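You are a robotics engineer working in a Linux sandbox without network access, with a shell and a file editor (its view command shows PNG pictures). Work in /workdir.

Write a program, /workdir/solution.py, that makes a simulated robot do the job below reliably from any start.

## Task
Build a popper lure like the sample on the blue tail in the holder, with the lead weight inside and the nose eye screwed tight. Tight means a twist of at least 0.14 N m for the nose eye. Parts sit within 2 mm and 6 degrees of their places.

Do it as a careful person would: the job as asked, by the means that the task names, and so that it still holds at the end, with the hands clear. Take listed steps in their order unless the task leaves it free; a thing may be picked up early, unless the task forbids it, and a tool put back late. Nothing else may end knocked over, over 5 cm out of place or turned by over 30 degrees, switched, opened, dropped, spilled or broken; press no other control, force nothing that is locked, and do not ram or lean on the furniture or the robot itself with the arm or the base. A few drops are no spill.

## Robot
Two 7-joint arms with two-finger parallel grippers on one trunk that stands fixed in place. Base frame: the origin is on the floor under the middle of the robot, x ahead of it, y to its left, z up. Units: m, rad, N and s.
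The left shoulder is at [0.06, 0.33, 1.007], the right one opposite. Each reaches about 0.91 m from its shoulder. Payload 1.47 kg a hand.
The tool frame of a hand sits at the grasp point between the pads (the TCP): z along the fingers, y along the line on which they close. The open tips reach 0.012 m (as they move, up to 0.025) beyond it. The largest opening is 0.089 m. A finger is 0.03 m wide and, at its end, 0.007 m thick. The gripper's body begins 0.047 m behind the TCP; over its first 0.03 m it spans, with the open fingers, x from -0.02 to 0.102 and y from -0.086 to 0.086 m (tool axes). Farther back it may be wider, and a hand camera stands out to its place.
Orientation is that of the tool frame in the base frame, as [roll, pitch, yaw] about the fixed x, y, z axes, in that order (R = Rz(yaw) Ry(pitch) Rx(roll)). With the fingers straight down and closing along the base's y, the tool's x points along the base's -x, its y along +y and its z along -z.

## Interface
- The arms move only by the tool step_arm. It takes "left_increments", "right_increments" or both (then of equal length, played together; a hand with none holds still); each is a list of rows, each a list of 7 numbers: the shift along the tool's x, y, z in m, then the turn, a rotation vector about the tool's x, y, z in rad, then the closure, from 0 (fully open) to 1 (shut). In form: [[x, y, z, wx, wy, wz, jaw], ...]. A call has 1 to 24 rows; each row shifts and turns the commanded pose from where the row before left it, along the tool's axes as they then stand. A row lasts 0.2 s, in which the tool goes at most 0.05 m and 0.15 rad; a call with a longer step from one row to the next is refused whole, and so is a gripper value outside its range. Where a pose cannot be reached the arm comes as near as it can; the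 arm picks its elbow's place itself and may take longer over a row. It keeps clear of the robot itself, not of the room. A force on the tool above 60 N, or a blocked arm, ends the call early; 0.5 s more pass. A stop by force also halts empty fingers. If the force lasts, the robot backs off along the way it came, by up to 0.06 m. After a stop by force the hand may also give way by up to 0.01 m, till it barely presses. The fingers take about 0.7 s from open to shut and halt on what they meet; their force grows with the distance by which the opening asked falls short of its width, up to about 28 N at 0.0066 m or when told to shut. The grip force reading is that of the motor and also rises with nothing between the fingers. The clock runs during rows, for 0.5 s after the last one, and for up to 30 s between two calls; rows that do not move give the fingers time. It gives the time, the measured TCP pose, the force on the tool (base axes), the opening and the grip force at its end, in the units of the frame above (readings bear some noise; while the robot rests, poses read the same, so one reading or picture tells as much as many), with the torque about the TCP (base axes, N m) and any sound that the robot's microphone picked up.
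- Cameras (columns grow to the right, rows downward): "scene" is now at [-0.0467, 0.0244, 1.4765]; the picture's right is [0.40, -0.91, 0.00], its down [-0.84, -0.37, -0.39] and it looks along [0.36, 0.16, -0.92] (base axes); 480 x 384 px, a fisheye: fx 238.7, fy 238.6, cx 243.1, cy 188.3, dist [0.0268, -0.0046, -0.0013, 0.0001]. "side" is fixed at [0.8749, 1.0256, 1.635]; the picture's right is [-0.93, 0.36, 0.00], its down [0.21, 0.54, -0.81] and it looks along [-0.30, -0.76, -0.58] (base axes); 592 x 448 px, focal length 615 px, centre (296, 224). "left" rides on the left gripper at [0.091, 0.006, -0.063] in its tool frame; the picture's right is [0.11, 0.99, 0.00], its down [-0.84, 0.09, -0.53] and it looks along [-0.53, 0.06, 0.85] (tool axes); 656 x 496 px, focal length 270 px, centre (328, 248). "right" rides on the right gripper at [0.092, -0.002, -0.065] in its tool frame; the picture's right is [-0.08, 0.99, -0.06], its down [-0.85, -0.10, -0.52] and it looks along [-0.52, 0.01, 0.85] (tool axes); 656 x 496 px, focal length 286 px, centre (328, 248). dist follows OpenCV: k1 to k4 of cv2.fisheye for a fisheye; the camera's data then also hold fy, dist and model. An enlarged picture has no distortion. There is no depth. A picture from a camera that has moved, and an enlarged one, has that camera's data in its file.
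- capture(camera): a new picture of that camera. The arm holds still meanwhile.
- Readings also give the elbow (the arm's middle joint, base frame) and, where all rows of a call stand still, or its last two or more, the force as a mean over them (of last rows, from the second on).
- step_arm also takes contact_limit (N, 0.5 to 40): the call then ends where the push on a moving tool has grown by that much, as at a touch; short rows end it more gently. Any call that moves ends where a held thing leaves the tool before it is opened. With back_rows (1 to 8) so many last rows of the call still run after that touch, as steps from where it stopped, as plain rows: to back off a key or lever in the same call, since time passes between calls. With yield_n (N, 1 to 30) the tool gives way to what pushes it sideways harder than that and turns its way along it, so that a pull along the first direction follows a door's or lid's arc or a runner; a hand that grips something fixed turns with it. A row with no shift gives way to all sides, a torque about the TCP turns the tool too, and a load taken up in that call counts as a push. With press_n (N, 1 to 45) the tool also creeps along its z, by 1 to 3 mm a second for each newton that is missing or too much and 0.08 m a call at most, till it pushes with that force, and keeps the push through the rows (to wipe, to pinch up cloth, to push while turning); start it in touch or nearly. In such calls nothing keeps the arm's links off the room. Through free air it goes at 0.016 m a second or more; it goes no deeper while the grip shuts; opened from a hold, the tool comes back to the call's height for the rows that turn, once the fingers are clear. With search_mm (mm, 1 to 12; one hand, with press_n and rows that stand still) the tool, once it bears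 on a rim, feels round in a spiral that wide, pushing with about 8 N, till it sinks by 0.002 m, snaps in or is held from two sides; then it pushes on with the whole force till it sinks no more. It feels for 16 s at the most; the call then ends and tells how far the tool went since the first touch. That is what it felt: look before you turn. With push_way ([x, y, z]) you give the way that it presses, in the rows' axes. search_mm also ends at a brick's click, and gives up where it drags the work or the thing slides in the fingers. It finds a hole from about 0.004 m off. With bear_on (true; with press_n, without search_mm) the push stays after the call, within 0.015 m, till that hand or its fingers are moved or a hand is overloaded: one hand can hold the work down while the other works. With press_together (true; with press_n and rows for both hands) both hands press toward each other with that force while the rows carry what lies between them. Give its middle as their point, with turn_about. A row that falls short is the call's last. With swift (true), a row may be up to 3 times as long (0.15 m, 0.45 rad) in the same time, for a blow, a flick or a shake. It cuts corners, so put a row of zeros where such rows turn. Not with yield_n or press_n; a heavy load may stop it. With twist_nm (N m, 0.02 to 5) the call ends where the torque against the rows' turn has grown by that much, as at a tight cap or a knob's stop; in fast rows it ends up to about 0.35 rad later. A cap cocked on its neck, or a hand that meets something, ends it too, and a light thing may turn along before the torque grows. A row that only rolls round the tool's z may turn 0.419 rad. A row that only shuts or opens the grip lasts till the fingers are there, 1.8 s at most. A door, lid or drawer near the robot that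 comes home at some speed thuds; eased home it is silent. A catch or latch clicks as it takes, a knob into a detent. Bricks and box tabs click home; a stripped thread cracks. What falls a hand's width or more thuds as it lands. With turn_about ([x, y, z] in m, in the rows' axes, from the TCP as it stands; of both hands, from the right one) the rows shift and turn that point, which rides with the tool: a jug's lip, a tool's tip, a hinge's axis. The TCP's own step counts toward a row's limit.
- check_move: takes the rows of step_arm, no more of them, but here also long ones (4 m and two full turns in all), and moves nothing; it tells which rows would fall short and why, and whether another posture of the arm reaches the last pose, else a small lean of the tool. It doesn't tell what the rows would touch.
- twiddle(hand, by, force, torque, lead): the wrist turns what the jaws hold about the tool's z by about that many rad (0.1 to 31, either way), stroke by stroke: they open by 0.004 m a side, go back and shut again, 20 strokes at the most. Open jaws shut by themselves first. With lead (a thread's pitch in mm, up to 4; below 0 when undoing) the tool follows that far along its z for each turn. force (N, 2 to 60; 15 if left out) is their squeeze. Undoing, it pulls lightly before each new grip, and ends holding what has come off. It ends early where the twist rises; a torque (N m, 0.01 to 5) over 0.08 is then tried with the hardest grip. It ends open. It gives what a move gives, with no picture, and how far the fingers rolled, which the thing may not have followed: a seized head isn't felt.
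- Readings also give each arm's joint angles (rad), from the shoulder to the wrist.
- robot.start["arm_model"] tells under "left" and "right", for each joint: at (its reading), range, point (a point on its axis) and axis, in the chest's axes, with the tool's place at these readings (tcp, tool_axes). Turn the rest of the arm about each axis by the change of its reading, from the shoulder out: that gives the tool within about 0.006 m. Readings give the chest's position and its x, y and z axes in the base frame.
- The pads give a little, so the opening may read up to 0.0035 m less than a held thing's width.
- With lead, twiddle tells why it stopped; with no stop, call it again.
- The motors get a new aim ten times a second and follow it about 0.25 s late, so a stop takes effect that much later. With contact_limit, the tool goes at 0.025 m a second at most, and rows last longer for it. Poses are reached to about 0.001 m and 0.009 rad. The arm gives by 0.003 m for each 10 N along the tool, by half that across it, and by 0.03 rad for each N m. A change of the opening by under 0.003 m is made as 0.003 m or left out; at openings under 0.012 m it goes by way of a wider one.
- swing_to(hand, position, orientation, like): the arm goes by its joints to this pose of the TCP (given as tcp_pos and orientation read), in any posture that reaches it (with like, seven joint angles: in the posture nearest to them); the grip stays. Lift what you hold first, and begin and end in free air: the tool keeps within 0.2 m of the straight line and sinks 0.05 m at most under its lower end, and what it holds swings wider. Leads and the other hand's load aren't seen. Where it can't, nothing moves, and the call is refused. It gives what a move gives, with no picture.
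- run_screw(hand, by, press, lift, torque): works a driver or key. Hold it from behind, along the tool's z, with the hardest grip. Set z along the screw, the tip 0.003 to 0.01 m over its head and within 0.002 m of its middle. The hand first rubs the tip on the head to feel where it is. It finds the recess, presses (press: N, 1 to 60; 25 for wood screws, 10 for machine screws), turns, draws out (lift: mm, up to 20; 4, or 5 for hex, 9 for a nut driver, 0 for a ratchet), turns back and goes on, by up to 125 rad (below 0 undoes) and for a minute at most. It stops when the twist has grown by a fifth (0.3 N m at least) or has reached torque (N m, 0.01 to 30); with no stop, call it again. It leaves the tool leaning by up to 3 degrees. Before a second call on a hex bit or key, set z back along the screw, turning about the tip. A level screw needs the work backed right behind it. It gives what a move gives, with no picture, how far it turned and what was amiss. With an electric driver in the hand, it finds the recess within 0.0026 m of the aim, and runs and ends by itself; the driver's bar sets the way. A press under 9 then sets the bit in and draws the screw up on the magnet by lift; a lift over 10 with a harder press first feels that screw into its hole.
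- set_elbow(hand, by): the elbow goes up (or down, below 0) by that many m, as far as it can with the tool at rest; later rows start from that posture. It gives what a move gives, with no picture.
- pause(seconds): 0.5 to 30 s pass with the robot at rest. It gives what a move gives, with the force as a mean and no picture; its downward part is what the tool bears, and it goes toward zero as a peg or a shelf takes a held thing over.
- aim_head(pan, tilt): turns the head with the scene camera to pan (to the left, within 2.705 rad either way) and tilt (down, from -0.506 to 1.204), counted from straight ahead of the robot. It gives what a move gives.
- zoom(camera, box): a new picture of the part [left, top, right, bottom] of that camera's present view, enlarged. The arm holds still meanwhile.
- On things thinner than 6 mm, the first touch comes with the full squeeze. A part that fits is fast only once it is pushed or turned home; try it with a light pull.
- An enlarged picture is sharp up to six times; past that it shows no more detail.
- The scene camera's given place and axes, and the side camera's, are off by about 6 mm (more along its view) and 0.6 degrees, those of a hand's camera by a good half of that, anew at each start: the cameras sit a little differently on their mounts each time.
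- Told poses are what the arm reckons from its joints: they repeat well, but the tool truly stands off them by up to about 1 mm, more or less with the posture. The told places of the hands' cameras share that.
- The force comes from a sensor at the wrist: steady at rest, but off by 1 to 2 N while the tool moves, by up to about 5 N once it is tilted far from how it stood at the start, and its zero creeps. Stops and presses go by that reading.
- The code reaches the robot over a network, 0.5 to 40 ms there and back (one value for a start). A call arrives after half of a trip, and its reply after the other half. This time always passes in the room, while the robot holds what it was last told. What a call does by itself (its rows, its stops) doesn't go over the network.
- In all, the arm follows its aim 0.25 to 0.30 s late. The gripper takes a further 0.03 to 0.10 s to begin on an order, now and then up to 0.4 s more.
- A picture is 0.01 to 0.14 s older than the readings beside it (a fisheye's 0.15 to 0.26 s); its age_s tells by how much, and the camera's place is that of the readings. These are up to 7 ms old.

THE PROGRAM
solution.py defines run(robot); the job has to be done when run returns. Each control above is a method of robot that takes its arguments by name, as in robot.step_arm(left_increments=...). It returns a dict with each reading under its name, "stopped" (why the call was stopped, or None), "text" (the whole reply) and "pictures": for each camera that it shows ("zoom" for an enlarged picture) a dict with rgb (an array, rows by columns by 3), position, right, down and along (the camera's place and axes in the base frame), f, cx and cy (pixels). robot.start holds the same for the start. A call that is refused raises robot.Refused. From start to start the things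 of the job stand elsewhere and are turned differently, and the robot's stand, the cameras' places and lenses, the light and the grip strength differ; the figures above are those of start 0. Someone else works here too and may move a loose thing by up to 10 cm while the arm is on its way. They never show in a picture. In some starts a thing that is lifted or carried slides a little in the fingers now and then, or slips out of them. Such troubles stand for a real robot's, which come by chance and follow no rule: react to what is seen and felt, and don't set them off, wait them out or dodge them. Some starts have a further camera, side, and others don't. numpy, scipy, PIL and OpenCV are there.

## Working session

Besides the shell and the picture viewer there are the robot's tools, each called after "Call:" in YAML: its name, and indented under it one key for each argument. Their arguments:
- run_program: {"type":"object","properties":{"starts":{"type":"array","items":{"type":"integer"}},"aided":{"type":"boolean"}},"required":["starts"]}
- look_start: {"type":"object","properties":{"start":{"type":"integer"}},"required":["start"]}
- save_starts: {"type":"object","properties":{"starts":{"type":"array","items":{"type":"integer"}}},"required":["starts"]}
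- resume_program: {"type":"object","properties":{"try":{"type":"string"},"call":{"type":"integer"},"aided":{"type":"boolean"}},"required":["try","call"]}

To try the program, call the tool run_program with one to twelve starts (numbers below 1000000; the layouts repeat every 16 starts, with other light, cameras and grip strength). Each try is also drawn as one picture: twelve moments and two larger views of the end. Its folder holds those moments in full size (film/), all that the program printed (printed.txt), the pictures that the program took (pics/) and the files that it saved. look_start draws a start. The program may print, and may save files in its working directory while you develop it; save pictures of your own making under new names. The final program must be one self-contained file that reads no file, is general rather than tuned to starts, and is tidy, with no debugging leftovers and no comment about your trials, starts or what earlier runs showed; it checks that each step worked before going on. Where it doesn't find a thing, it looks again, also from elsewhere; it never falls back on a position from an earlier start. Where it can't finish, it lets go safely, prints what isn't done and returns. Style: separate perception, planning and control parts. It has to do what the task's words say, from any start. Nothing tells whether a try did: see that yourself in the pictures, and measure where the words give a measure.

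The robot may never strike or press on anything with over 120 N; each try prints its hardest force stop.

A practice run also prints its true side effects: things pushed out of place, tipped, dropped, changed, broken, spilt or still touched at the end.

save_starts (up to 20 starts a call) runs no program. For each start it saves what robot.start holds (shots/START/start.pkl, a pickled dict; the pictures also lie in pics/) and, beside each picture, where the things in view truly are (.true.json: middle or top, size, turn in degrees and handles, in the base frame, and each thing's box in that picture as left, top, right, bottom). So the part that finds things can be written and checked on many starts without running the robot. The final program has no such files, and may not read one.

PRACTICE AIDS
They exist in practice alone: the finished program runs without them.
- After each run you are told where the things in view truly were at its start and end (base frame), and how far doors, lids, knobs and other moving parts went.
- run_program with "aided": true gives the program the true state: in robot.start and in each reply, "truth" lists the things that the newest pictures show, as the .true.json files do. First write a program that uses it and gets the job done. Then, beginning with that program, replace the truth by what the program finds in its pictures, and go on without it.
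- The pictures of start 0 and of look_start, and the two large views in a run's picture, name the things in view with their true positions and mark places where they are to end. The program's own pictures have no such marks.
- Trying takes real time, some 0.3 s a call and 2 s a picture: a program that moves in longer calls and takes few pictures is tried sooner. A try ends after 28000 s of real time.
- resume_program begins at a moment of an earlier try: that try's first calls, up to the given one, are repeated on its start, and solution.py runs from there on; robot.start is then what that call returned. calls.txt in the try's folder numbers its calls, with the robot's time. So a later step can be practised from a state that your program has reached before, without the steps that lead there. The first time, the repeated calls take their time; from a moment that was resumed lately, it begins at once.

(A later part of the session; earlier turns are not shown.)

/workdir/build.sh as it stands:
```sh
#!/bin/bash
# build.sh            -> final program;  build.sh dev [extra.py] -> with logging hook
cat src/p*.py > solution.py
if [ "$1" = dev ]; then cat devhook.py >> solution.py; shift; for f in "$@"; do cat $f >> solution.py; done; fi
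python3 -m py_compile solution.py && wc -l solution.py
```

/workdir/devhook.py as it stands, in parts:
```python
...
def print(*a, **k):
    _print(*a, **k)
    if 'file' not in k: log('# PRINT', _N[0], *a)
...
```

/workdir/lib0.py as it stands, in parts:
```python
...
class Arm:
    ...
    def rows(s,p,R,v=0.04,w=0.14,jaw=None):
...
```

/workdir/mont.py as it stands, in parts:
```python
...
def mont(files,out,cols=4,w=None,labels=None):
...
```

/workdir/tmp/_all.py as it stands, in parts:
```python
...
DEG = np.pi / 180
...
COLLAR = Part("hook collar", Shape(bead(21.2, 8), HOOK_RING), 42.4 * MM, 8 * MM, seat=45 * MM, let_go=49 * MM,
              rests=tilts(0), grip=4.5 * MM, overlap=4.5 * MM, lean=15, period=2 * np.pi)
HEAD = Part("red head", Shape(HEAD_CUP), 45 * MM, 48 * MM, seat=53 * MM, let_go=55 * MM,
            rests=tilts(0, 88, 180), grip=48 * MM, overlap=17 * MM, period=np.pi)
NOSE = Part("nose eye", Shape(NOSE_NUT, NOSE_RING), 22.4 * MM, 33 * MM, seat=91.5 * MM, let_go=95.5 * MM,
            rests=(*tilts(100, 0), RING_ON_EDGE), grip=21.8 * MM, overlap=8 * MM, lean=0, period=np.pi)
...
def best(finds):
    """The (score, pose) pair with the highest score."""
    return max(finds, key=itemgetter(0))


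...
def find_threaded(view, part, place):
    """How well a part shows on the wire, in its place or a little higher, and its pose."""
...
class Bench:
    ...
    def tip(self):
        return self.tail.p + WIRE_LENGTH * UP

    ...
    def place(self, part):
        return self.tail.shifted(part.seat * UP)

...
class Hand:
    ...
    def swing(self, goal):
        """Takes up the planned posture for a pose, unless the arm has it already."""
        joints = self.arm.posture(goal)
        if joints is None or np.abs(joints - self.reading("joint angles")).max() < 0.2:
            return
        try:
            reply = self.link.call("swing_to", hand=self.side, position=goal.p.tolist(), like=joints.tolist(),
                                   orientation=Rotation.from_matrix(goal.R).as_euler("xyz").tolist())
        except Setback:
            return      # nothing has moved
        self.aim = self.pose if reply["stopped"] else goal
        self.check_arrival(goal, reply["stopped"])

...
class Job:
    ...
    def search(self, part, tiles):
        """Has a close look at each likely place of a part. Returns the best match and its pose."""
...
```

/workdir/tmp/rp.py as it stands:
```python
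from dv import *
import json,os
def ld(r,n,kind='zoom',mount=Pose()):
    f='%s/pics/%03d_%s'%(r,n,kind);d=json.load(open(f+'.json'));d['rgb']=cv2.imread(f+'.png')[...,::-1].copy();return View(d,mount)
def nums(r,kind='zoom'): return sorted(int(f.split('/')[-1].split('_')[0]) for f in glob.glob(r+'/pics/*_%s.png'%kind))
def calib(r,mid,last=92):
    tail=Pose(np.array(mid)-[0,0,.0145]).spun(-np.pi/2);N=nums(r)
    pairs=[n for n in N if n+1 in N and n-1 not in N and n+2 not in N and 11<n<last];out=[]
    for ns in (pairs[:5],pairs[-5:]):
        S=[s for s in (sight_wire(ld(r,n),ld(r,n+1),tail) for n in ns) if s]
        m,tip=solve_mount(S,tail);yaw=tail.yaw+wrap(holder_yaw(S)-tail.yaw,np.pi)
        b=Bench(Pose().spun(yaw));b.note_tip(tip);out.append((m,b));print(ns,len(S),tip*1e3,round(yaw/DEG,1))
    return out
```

```bash
cd /workdir && python3 - <<'E'
import re
L=[l.rstrip() for l in open('runs/045_start237/log.txt') if not l.startswith('   J')]
held=False
for l in L:
    if 'STROKE' in l: break
    if 'transfer' in l: print(re.sub(r'\s+',' ',l)[:150])
    m=re.search(r'^(\d+) t([\d.]+) step_ . (\d+) rows.*-> p (\[[^]]*\]) F (\[[^]]*\]).* w([\d.]+) g ([\d.-]+) ?(.*)',l)
    if m and float(m[7])>8 and (float(m[6])>5 or held) or (m and held):
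        print('    ',m[1],'t',m[2],m[3],'rows',m[4],'w',m[6],'g',m[7],m[8][:60]);held=float(m[6])>15 and float(m[7])>8
E
```

```text
# 9 transfer nose eye => T(R P([659.1 -95.1 833.4] yaw80.8 tilt155.0) -> P([645.1 119.5 833.4] yaw20.8 tilt155.0) wire=False) 12.0s
     16 t 428.3 2 rows [658.7 -94.1 833.7] w 22.5 g 27.9 
     17 t 430.2 24 rows [657.7 -77.8 897.1] w 0.0 g 22.6 stopped in row 7 (right hand): the held thing left the tool;
# 28 transfer nose eye => T(R P([672.7 -96.6 833.4] yaw89.8 tilt155.0) -> P([645.4 118.9 833.4] yaw29.8 tilt155.0) wire=False) 13.9s
     35 t 466.8 2 rows [672.9 -96.  833.6] w 22.5 g 27.7 
     36 t 468.3 24 rows [673.  -96.1 885.5] w 0.0 g 22.8 stopped in row 5 (right hand): the held thing left the tool;
# 47 transfer nose eye => T(R P([ 671.5 -101.7 833.4] yaw88.1 tilt155.0) -> P([645.3 119. 833.4] yaw28.1 tilt155.0) wire=False) 9.3s
     54 t 500.8 2 rows [ 671.2 -100.6  833.7] w 22.5 g 27.4 
     55 t 504.8 24 rows [660.6 -15.6 918.8] w 0.0 g 22.7 stopped in row 18 (right hand): the held thing left the tool
# 66 transfer nose eye => T(L P([686.7 -45.1 833.2] yaw4.7 tilt142.0) -> P([641.5 117.4 833.2] yaw34.7 tilt142.0) wire=False) 10.5s
     77 t 543.4 2 rows [687.4 -44.8 833.6] w 21.6 g 28.1 
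     78 t 548.9 24 rows [660.8  48.1 958.1] w 21.6 g 28.7 
     79 t 552.3 14 rows [641.3 118.4 848.6] w 21.6 g 27.5 
     80 t 553.5 3 rows [641.4 117.8 833.4] w 21.6 g 27.9 
     81 t 554.9 2 rows [641.4 117.8 833.4] w 34.5 g 0.1 
# 81 transfer nose eye => T(L P([636.6 116.5 830.3] yaw-160.3 tilt180.0) -> P([718.6 37.5 999.4] yaw128.7 tilt80.0) wire=True) 0.6s
     91 t 572.7 2 rows [637.2 116.4 830.1] w 22.5 g 28.1 
     92 t 578.3 24 rows [684.6  70.7 895.6] w 22.5 g 27.5 
     93 t 579.4 24 rows [684.4  70.5 936.1] w 0.0 g 22.2 stopped in row 3 (left hand): the held thing left the tool; 
# 104 transfer nose eye => None 0.1s
# 121 transfer nose eye => T(L P([679.4 91. 832. ] yaw-9.4 tilt170.0) -> P([659.3 123.4 832. ] yaw20.6 tilt170.0) wire=False) 7.5s
     131 t 643.1 2 rows [679.3  90.9 832.1] w 21.6 g 28.1 
     132 t 645.3 8 rows [658.8 124.  846.9] w 21.6 g 28.1 
     133 t 646.5 3 rows [659.  123.5 831.9] w 21.6 g 27.5 
     134 t 647.7 2 rows [659.  123.5 831.9] w 34.5 g 0.1 
# 134 transfer nose eye => T(L P([662.2 122.3 830.3] yaw5.6 tilt180.0) -> P([715.1 5.7 999.4] yaw-141.3 tilt80.0) wire=True) 1.8s
     143 t 661.7 2 rows [661.9 122.8 830.1] w 22.5 g 28.1 
     144 t 666.1 24 rows [681.5  79.  935.2] w 0.0 g 22.5 stopped in row 17 (left hand): the held thing left the tool;
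# 157 transfer nose eye => None 0.1s
# 175 transfer nose eye => T(L P([673.3 79.4 832. ] yaw24.2 tilt130.0) -> P([646.3 119.8 832. ] yaw24.2 tilt130.0) wire=False) 3.6s
     185 t 728.1 2 rows [671.4  80.  831.9] w 22.5 g 28.1 
     186 t 730.6 9 rows [642.  122.1 845.5] w 22.5 g 27.7 
     187 t 732.2 3 rows [642.2 121.9 832. ] w 22.5 g 27.9 stopped in row 3 (left hand): the force on the tool changed 
     188 t 733.5 2 rows [642.2 121.9 832. ] w 33.9 g 0.1 
# 188 transfer nose eye => T(L P([661.1 126.4 830.3] yaw24.2 tilt180.0) -> P([712. 10.8 999.4] yaw-156.3 tilt80.0) wire=True) 1.2s
     197 t 747.7 2 rows [657.3 130.2 830.1] w 22.5 g 28.1 
     198 t 749.3 24 rows [665.4 114.1 844.8] w 0.0 g 21.1 stopped in row 5 (left hand): the held thing left the tool; 
# 209 transfer nose eye => T(L P([661.3 125.2 830.3] yaw24.6 tilt180.0) -> P([712. 10.8 999.4] yaw-156.3 tilt80.0) wire=True) 1.3s
     216 t 772.0 2 rows [661.2 124.6 830. ] w 22.5 g 27.8 
     217 t 777.8 24 rows [ 688.3   64.5 1005.5] w 22.5 g 27.4 
     218 t 781.5 15 rows [ 712.5   10.3 1021.9] w 22.5 g 28.3 
     222 t 784.6 2 rows [ 711.9    9.3 1015.8] w 22.5 g 27.8 
     223 t 786.6 7 rows [711.9   9.6 999.1] w 22.5 g 27.7 
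     224 t 787.8 2 rows [711.9   9.6 999.1] w 33.9 g 0.2 
     238 t 807.4 2 rows [ 730.2   18.9 1014.9] w 22.5 g 28.5 
     239 t 814.4 16 rows [ 732.    22.9 1015.3] w 22.5 g 28.1 
     240 t 815.1 1 rows [ 731.6   22.4 1015.2] w 22.5 g 28.0 
     241 t 816.4 2 rows [ 731.7   23.1 1015.4] w 34.8 g 0.0 
```

```bash
cd /workdir && ./build.sh && cmp solution.py tmp/final_v6.py && echo "solution = v6" && grep -c "dev ----\|pickle\|open(" solution.py
```

```text
1695 solution.py
solution = v6
0
```

Call:
run_program:
  starts: [248,249,250,251,252,253,254,255,256,257,258,259]

```text
start 248: the program ran to its end; ended at 805 s after 498 calls; force stops 0; side effects: none; picture: runs/046_start248/film.png
truly, at the start (base frame, m): lead weight middle [0.607, 0.325, 0.816], turned 130.0 degrees; white lure body middle [0.664, 0.014, 0.829], turned -178.0 degrees; silver hook collar middle [0.578, 0.202, 0.81], turned 178.0 degrees; red lure head middle [0.564, 0.019, 0.83], turned 22.0 degrees; nose eye middle [0.696, -0.049, 0.811], turned -68.0 degrees; blue lure tail middle [0.654, 0.093, 0.894], turned -88.0 degrees
truly, at the end (base frame, m): lead weight middle [0.654, 0.093, 0.878], turned 101.0 degrees; white lure body middle [0.654, 0.093, 0.902], turned 139.0 degrees; silver hook collar middle [0.654, 0.088, 0.928], turned -88.0 degrees; red lure head middle [0.654, 0.093, 0.956], turned -87.0 degrees; nose eye middle [0.654, 0.093, 0.988], turned -24.0 degrees
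truly, parts that move: tackle drawer slides from 0 (shut) to 320 (open) mm: 0 at the start, 0 to 0 on the way, 0 at the end; tool drawer slides from 0 (shut) to 320 (open) mm: 0 at the start, 0 to 0 on the way, 0 at the end
The lure is built and its nose eye is tight.

start 249: the program ran to its end; ended at 742 s after 483 calls; force stops 0; side effects: none; picture: runs/046_start249/film.png
truly, at the start (base frame, m): lead weight middle [0.71, 0.237, 0.8], turned 3.0 degrees; white lure body middle [0.619, 0.034, 0.813], turned -94.0 degrees; silver hook collar middle [0.705, 0.049, 0.794], turned 169.0 degrees; red lure head middle [0.642, 0.26, 0.814], turned -88.0 degrees; nose eye middle [0.651, 0.337, 0.795], turned 111.0 degrees
truly, at the end (base frame, m): lead weight middle [0.714, 0.135, 0.862], turned -13.0 degrees; white lure body middle [0.714, 0.134, 0.886], turned -91.0 degrees; silver hook collar middle [0.714, 0.131, 0.912], turned -87.0 degrees; red lure head middle [0.714, 0.136, 0.94], turned -88.0 degrees; nose eye middle [0.714, 0.135, 0.972], turned 115.0 degrees
truly, parts that move: tackle drawer slides from 0 (shut) to 320 (open) mm: 0 at the start, 0 to 0 on the way, 0 at the end; tool drawer slides from 0 (shut) to 320 (open) mm: 40 at the start, 40 to 40 on the way, 40 at the end
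Setback with the lead weight: it is no longer where it was.
Setback with the hook collar: it slipped out of the fingers.
The lure is built and its nose eye is tight.

start 250: the program ran to its end; ended at 1683 s after 1220 calls; force stops 0; side effects: none; picture: runs/046_start250/film.png
truly, at the start (base frame, m): lead weight middle [0.68, -0.24, 0.81], turned -138.0 degrees; white lure body middle [0.617, 0.159, 0.823], turned 127.0 degrees; silver hook collar middle [0.603, -0.037, 0.804], turned -75.0 degrees; red lure head middle [0.712, 0.066, 0.824], turned 10.0 degrees; nose eye middle [0.642, -0.131, 0.805], turned 153.0 degrees
truly, at the end (base frame, m): lead weight middle [0.707, -0.106, 0.872], turned -123.0 degrees; white lure body middle [0.706, -0.105, 0.896], turned 122.0 degrees; silver hook collar middle [0.706, -0.11, 0.922], turned -93.0 degrees; red lure head middle [0.707, -0.106, 0.95], turned 88.0 degrees; nose eye middle [0.687, -0.11, 0.976], turned 108.0 degrees
truly, parts that move: tackle drawer slides from 0 (shut) to 320 (open) mm: 0 at the start, 0 to 0 on the way, 0 at the end; tool drawer slides from 0 (shut) to 320 (open) mm: 0 at the start, 0 to 0 on the way, 0 at the end; drive head switch turns from 0 (shut) to 48 (open) degrees: -0 at the start, -0 to -0 on the way, -0 at the end
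Setback with the hook collar: the fingers met something on their way down.
Setback with the nose eye: the fingers missed its ring.
Setback with the nose eye: it is not to be seen.
Setback with the nose eye: it is not to be seen.
Setback with the nose eye: it is not to be seen.
Setback with the nose eye: it is no longer where it was.
Setback with the nose eye: it is not to be seen.
Setback with the nose eye: it is not to be seen.
Setback with the nose eye: it is not to be seen.
Setback with the nose eye: it is not to be seen.
Setback with the nose eye: it is not to be seen.
Setback with the nose eye: it is not to be seen.
Setback with the nose eye: it is not to be seen.
Stopped: the nose eye could not be mounted.
Not mounted: nose eye

start 251: the program ran to its end; ended at 915 s after 569 calls; force stops 0; side effects: none; picture: runs/046_start251/film.png
truly, at the start (base frame, m): lead weight middle [0.706, 0.138, 0.803], turned 154.0 degrees; white lure body middle [0.683, -0.061, 0.815], turned -57.0 degrees; silver hook collar middle [0.698, 0.202, 0.797], turned 151.0 degrees; red lure head middle [0.6, -0.05, 0.817], turned 135.0 degrees; nose eye middle [0.641, 0.09, 0.797], turned 67.0 degrees; blue lure tail middle [0.71, 0.045, 0.881], turned -93.0 degrees
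truly, at the end (base frame, m): lead weight middle [0.71, 0.045, 0.865], turned 164.0 degrees; white lure body middle [0.711, 0.045, 0.888], turned -49.0 degrees; silver hook collar middle [0.711, 0.04, 0.915], turned -93.0 degrees; red lure head middle [0.711, 0.045, 0.942], turned 87.0 degrees; nose eye middle [0.71, 0.045, 0.974], turned 49.0 degrees
truly, parts that move: tackle drawer slides from 0 (shut) to 320 (open) mm: 0 at the start, 0 to 0 on the way, 0 at the end
Screwing has turned the head: loosening the nose eye to set it again.
The lure is built and its nose eye is tight.

start 252: the program ran to its end; ended at 952 s after 597 calls; force stops 0; side effects: none; picture: runs/046_start252/film.png
truly, at the start (base frame, m): lead weight middle [0.724, -0.093, 0.814], turned -70.0 degrees; white lure body middle [0.593, 0.181, 0.827], turned 93.0 degrees; silver hook collar middle [0.654, 0.281, 0.808], turned 172.0 degrees; red lure head middle [0.607, 0.125, 0.828], turned 87.0 degrees; nose eye middle [0.613, -0.029, 0.809], turned 25.0 degrees; blue lure tail middle [0.666, 0.033, 0.893], turned -88.0 degrees
truly, at the end (base frame, m): lead weight middle [0.666, 0.033, 0.876], turned -56.0 degrees; white lure body middle [0.666, 0.033, 0.9], turned 118.0 degrees; silver hook collar middle [0.666, 0.028, 0.926], turned -93.0 degrees; red lure head middle [0.666, 0.033, 0.954], turned 89.0 degrees; nose eye middle [0.666, 0.033, 0.986], turned -9.0 degrees
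truly, parts that move: tackle drawer slides from 0 (shut) to 320 (open) mm: 59.6 at the start, 59.6 to 59.6 on the way, 59.6 at the end; tool drawer slides from 0 (shut) to 320 (open) mm: 0 at the start, 0 to 0 on the way, 0 at the end
Setback with the hook collar: it slipped out of the fingers.
Setback with the nose eye: it slipped out of the fingers.
Setback with the nose eye: it slipped out of the fingers.
The lure is built and its nose eye is tight.

start 253: the program ran to its end; ended at 1110 s after 699 calls; force stops 0; side effects: none; picture: runs/046_start253/film.png
truly, at the start (base frame, m): lead weight middle [0.687, -0.042, 0.814], turned -144.0 degrees; white lure body middle [0.626, -0.002, 0.827], turned 104.0 degrees; silver hook collar middle [0.717, 0.19, 0.808], turned -22.0 degrees; red lure head middle [0.649, 0.121, 0.828], turned -30.0 degrees; nose eye middle [0.689, -0.116, 0.809], turned -3.0 degrees
truly, at the end (base frame, m): lead weight middle [0.733, 0.02, 0.876], turned -169.0 degrees; white lure body middle [0.733, 0.02, 0.9], turned 105.0 degrees; silver hook collar middle [0.732, 0.015, 0.926], turned -90.0 degrees; red lure head middle [0.732, 0.02, 0.954], turned -97.0 degrees; nose eye middle [0.733, 0.02, 0.985], turned -115.0 degrees
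truly, parts that move: tackle drawer slides from 0 (shut) to 320 (open) mm: 30.7 at the start, 30.7 to 30.7 on the way, 30.7 at the end
Setback with the nose eye: it slipped out of the fingers.
Setback with the nose eye: no grip on it leads to the wire.
Setback with the nose eye: no grip on it leads to the wire.
Setback with the nose eye: no grip on it leads to the wire.
Setback with the nose eye: no grip on it leads to the wire.
Setback with the nose eye: no grip on it leads to the wire.
Setback with the nose eye: no grip on it leads to the wire.
Setback with the nose eye: no grip on it leads to the wire.
Setback with the nose eye: no grip on it leads to the wire.
Setback with the nose eye: it slipped out of the fingers.
Screwing has turned the head: loosening the nose eye to set it again.
The lure is built and its nose eye is tight.

start 254: the program ran to its end; ended at 716 s after 458 calls; force stops 0; side effects: none; picture: runs/046_start254/film.png
truly, at the start (base frame, m): lead weight middle [0.577, 0.06, 0.809], turned -135.0 degrees; white lure body middle [0.508, 0.065, 0.821], turned 50.0 degrees; silver hook collar middle [0.601, -0.043, 0.803], turned 126.0 degrees; red lure head middle [0.603, 0.159, 0.823], turned 43.0 degrees; nose eye middle [0.542, 0.244, 0.804], turned 51.0 degrees; blue lure tail middle [0.631, 0.057, 0.887], turned -93.0 degrees
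truly, at the end (base frame, m): lead weight middle [0.631, 0.057, 0.871], turned -110.0 degrees; white lure body middle [0.631, 0.057, 0.894], turned 164.0 degrees; silver hook collar middle [0.63, 0.052, 0.921], turned -96.0 degrees; red lure head middle [0.631, 0.057, 0.949], turned 85.0 degrees; nose eye middle [0.631, 0.056, 0.98], turned -31.0 degrees
truly, parts that move: tackle drawer slides from 0 (shut) to 320 (open) mm: 25.3 at the start, 25.3 to 25.3 on the way, 25.3 at the end; tool drawer slides from 0 (shut) to 320 (open) mm: 35.6 at the start, 35.6 to 35.6 on the way, 35.6 at the end
The lure is built and its nose eye is tight.

start 255: the program ran to its end; ended at 943 s after 593 calls; force stops 0; side effects: none; picture: runs/046_start255/film.png
truly, at the start (base frame, m): lead weight middle [0.57, 0.191, 0.809], turned 31.0 degrees; white lure body middle [0.689, 0.153, 0.822], turned -166.0 degrees; silver hook collar middle [0.653, 0.032, 0.803], turned 125.0 degrees; red lure head middle [0.731, 0.278, 0.823], turned 141.0 degrees; nose eye middle [0.626, 0.142, 0.804], turned 156.0 degrees; blue lure tail middle [0.689, 0.092, 0.887], turned -85.0 degrees; lure sample middle [0.784, 0.084, 0.824], turned -78.0 degrees
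truly, at the end (base frame, m): lead weight middle [0.688, 0.092, 0.871], turned 20.0 degrees; white lure body middle [0.688, 0.092, 0.895], turned -134.0 degrees; silver hook collar middle [0.689, 0.087, 0.921], turned -85.0 degrees; red lure head middle [0.688, 0.092, 0.949], turned 94.0 degrees; nose eye middle [0.689, 0.092, 0.981], turned 49.0 degrees
truly, parts that move: tackle drawer slides from 0 (shut) to 320 (open) mm: 0 at the start, 0 to 0 on the way, 0 at the end; tool drawer slides from 0 (shut) to 320 (open) mm: 0 at the start, 0 to 0 on the way, 0 at the end
Screwing has turned the head: loosening the nose eye to set it again.
The lure is built and its nose eye is tight.

start 256: the program ran to its end; ended at 753 s after 478 calls; force stops 0; side effects: none; picture: runs/046_start256/film.png
truly, at the start (base frame, m): lead weight middle [0.562, 0.246, 0.812], turned -33.0 degrees; white lure body middle [0.62, 0.04, 0.825], turned 171.0 degrees; silver hook collar middle [0.639, 0.351, 0.806], turned 175.0 degrees; red lure head middle [0.732, 0.314, 0.826], turned -65.0 degrees; nose eye middle [0.632, 0.176, 0.807], turned 55.0 degrees
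truly, at the end (base frame, m): lead weight middle [0.684, 0.125, 0.874], turned -31.0 degrees; white lure body middle [0.684, 0.125, 0.898], turned -175.0 degrees; silver hook collar middle [0.684, 0.12, 0.924], turned -90.0 degrees; red lure head middle [0.684, 0.125, 0.952], turned -90.0 degrees; nose eye middle [0.684, 0.125, 0.983], turned -18.0 degrees
truly, parts that move: tackle drawer slides from 0 (shut) to 320 (open) mm: 45.3 at the start, 45.3 to 45.3 on the way, 45.3 at the end; drive head switch turns from 0 (shut) to 48 (open) degrees: -0 at the start, -0 to -0 on the way, -0 at the end; tool drawer slides from 0 (shut) to 320 (open) mm: 0 at the start, 0 to 0 on the way, 0 at the end
The lure is built and its nose eye is tight.

start 257: the program ran to its end; ended at 644 s after 398 calls; force stops 0; side effects: none; picture: runs/046_start257/film.png
truly, at the start (base frame, m): lead weight middle [0.703, 0.148, 0.803], turned -109.0 degrees; white lure body middle [0.637, 0.184, 0.816], turned -162.0 degrees; silver hook collar middle [0.621, 0.088, 0.797], turned -102.0 degrees; red lure head middle [0.59, -0.01, 0.817], turned -119.0 degrees; nose eye middle [0.571, -0.084, 0.798], turned 79.0 degrees; blue lure tail middle [0.697, 0.041, 0.881], turned -89.0 degrees
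truly, at the end (base frame, m): lead weight middle [0.696, 0.041, 0.865], turned -113.0 degrees; white lure body middle [0.697, 0.041, 0.889], turned 152.0 degrees; silver hook collar middle [0.697, 0.037, 0.915], turned -92.0 degrees; red lure head middle [0.697, 0.042, 0.943], turned -91.0 degrees; nose eye middle [0.697, 0.041, 0.975], turned 29.0 degrees
truly, parts that move: tackle drawer slides from 0 (shut) to 320 (open) mm: 0 at the start, 0 to 0 on the way, 0 at the end
The lure is built and its nose eye is tight.

start 258: the program ran to its end; ended at 762 s after 460 calls; force stops 0; side effects: none; picture: runs/046_start258/film.png
truly, at the start (base frame, m): lead weight middle [0.713, 0.147, 0.811], turned 79.0 degrees; white lure body middle [0.581, -0.16, 0.824], turned 137.0 degrees; silver hook collar middle [0.672, 0.086, 0.805], turned -172.0 degrees; red lure head middle [0.655, -0.154, 0.825], turned -21.0 degrees; nose eye middle [0.575, 0.045, 0.806], turned -31.0 degrees
truly, at the end (base frame, m): lead weight middle [0.686, -0.021, 0.873], turned 63.0 degrees; white lure body middle [0.687, -0.021, 0.897], turned -146.0 degrees; silver hook collar middle [0.686, -0.026, 0.923], turned -90.0 degrees; red lure head middle [0.686, -0.021, 0.951], turned -89.0 degrees; nose eye middle [0.686, -0.021, 0.983], turned -3.0 degrees
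truly, parts that move: tackle drawer slides from 0 (shut) to 320 (open) mm: 0 at the start, 0 to 0 on the way, 0 at the end
Setback with the nose eye: it slipped out of the fingers.
The lure is built and its nose eye is tight.

start 259: the program ran to its end; ended at 848 s after 538 calls; force stops 0; side effects: none; picture: runs/046_start259/film.png
truly, at the start (base frame, m): lead weight middle [0.511, 0.235, 0.811], turned 0.0 degrees; white lure body middle [0.537, 0.082, 0.824], turned -58.0 degrees; silver hook collar middle [0.612, 0.156, 0.805], turned 178.0 degrees; red lure head middle [0.593, 0.268, 0.825], turned -13.0 degrees; nose eye middle [0.545, -0.078, 0.806], turned 40.0 degrees; blue lure tail middle [0.639, 0.073, 0.889], turned -88.0 degrees; large lead pyramid sinker middle [0.533, 0.219, 0.675], turned 83.0 degrees
truly, at the end (base frame, m): lead weight middle [0.639, 0.072, 0.873], turned -15.0 degrees; white lure body middle [0.639, 0.073, 0.897], turned 0.0 degrees; silver hook collar middle [0.639, 0.068, 0.923], turned -92.0 degrees; red lure head middle [0.639, 0.073, 0.951], turned -88.0 degrees; nose eye middle [0.639, 0.072, 0.983], turned 60.0 degrees
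truly, parts that move: tackle drawer slides from 0 (shut) to 320 (open) mm: 39.8 at the start, 39.8 to 39.8 on the way, 39.8 at the end; drive head switch turns from 0 (shut) to 48 (open) degrees: -0 at the start, -0 to -0 on the way, -0 at the end; tool drawer slides from 0 (shut) to 320 (open) mm: 0 at the start, 0 to 0 on the way, 0 at the end
Setback with the lead weight: the fingers did not get hold of it.
The lure is built and its nose eye is tight.
```

```bash
cd /workdir && export PYTHONPATH=$PYTHONPATH:.:tmp OMP_NUM_THREADS=1; cat > tmp/q24.py <<'E'
from rp import *
r='runs/046_start253';C=calib(r,[.733,.02,.892]);ims=[];lab=[]
for n in [n for n in nums(r) if n>130]:
    v=ld(r,n)
    if abs(v.camera.p[2]-C[0][1].tip[2]-.07)>.006 or abs(np.linalg.norm((v.camera.p-C[0][1].tip)[:2])-.145)>.01: continue
    out=''
    for part in (COLLAR,HEAD,NOSE):
        s,p=best(find_threaded(ld(r,n,mount=m),part,b.place(part)) for m,b in C)
        if s>.52: out+=' %s %.2f yaw %.1f'%(part.name,s,p.yaw/DEG)
    print(n,out)
r='runs/046_start250';print([n for n in nums(r) if 250<n<420],nums(r,'left')[:5],nums(r,'right')[:6])
E
python3 tmp/q24.py; awk '{print $1,$4}' runs/046_start250/calls.txt | awk '$2!="step_arm"' | awk '$1>270 && $1<400' | tr '\n' ';' | sed 's/ zoom/z/g; s/ pause/p/g; s/ swing_to/s/g' | cut -c1-400
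```

```text
[15, 23, 30, 38, 45] 5 [732.63  19.19 976.79] -96.5
[58, 66, 73, 80, 87] 5 [732.53  19.99 976.94] -95.5
134 
161 
194  hook collar 0.60 yaw 9.7
214  hook collar 0.67 yaw -79.8
232  hook collar 0.70 yaw -94.5
258  red head 0.70 yaw 161.8
276  red head 0.67 yaw 87.2
473  red head 0.58 yaw -179.7 nose eye 0.73 yaw -80.8
619  red head 0.55 yaw 180.0 nose eye 0.69 yaw 77.2
644  red head 0.56 yaw -177.3 nose eye 0.67 yaw 59.4
649  red head 0.69 yaw 89.8 nose eye 0.67 yaw 59.4
654  red head 0.56 yaw -177.4 nose eye 0.67 yaw 59.4
669  red head 0.54 yaw -177.8 nose eye 0.72 yaw 73.0
685  red head 0.68 yaw 95.2 nose eye 0.64 yaw -16.8
703  red head 0.69 yaw 82.8 nose eye 0.66 yaw -21.4
708  red head 0.55 yaw -177.5 nose eye 0.65 yaw -21.5
728  red head 0.55 yaw -177.6 nose eye 0.74 yaw -87.2
750  red head 0.57 yaw -177.5 nose eye 0.70 yaw 64.3
755  red head 0.68 yaw 82.5 nose eye 0.70 yaw 64.0
[253, 271, 288, 295, 312, 320, 321, 331, 350, 357, 363, 369, 370, 371, 372, 373, 374, 375, 376, 377, 379, 380, 381, 382, 383, 384, 385, 386, 387, 388, 389, 390, 391, 396, 397, 398, 399, 400, 401, 402, 403, 404, 405, 406, 407, 408, 409, 410, 411, 412, 413, 414, 416, 417, 418] [0, 92] [0, 7, 176, 368, 395, 422]
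271z;277p;278z;279z;287p;288z;292s;294s;303s;305p;306z;311p;312z;317p;318z;322p;323 capture;324z;325z;326z;327z;328z;329z;330z;331z;332z;333z;334z;335z;336z;337z;338z;339z;340z;341z;342z;343z;344z;345z;347p;348 capture;349z;350z;351z;352z;353z;354z;355z;356z;357z;358z;359z;360z;361z;362z;363z;364z;365z;366z;367z;368z;369z;370z;372s;373p;374 capture;375z;376z;377z;378z;379z;380z;381z;382z;383z;384z
```

```bash
cd /workdir && export PYTHONPATH=$PYTHONPATH:.:tmp OMP_NUM_THREADS=1; cat > tmp/q25.py <<'E'
from rp import *
r='runs/046_start250';C=calib(r,[.707,-.106,.888])
N=(312,320,321,331,350,357)
mont([cv2.resize(ld(r,n).rgb,(394,298)) for n in N],'tmp/m.png',3)
for n in N[3:]:
    s,p=find_threaded(ld(r,n,mount=C[0][0]),NOSE,C[0][1].place(NOSE));print(n,'%.2f'%s,(p.p-C[0][1].place(NOSE).p)*1e3)
E
python3 tmp/q25.py; sed -n '271,288p' runs/046_start250/calls.txt | awk '{printf "%s:%s:%s ",$1,$2,$4}'
```

```text
[14, 21, 28, 36, 43] 5 [ 707.02 -105.91  970.43] -93.2
[54, 63, 70, 78, 85] 5 [ 707.5  -105.45  972.92] -93.7
331 0.21 [-0.19 -2.33  1.97]
350 0.21 [ 0.05 -3.09  1.61]
357 0.18 [0.75 2.49 4.92]
271:393.6:zoom 272:394.7:step_arm 273:397.4:step_arm 274:398.6:step_arm 275:404.2:step_arm 276:409.4:step_arm 277:410.4:pause 278:410.5:zoom 279:411.6:zoom 280:412.6:step_arm 281:414.6:step_arm 282:415.7:step_arm 283:416.9:step_arm 284:419.4:step_arm 285:420.7:step_arm 286:423.1:step_arm 287:424.1:pause 288:424.1:zoom 
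```

View /workdir/tmp/m.png

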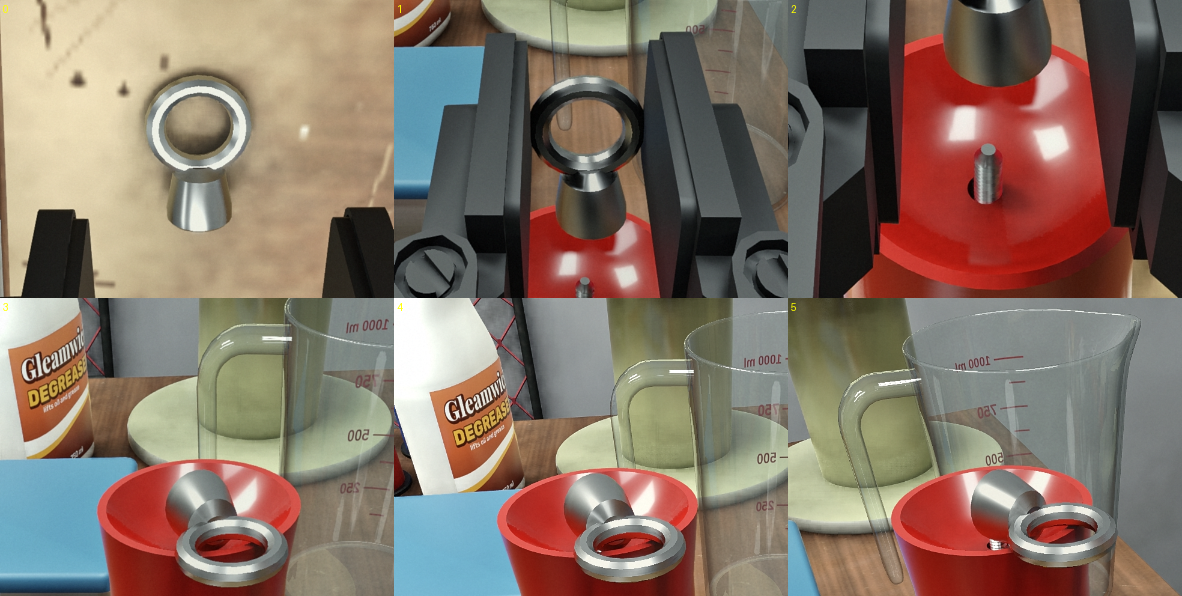

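```bash
cd /workdir && wc -l src/*.py && cat build.sh tmp/ed.py
```

```text
  100 src/p0_geometry.py
  217 src/p1_shapes.py
  140 src/p2_vision.py
  259 src/p3_scene.py
  123 src/p4_kinematics.py
  288 src/p5_planner.py
  157 src/p6_control.py
  411 src/p7_job.py
 1695 total
#!/bin/bash
# build.sh            -> final program;  build.sh dev [extra.py] -> with logging hook
cat src/p*.py > solution.py
if [ "$1" = dev ]; then cat devhook.py >> solution.py; shift; for f in "$@"; do cat $f >> solution.py; done; fi
python3 -m py_compile solution.py && wc -l solution.py
def sub(f, a, b):
    s=open(f).read(); assert s.count(a)==1, (f,a,s.count(a)); open(f,'w').write(s.replace(a,b))
def between(f, a, b, new):
    s=open(f).read(); i=s.index(a); j=s.index(b,i) if b else len(s); open(f,'w').write(s[:i]+new+s[j:])
G,SH,V,SC,K,P,C,J=['/workdir/src/'+n+'.py' for n in 'p0_geometry p1_shapes p2_vision p3_scene p4_kinematics p5_planner p6_control p7_job'.split()]
```

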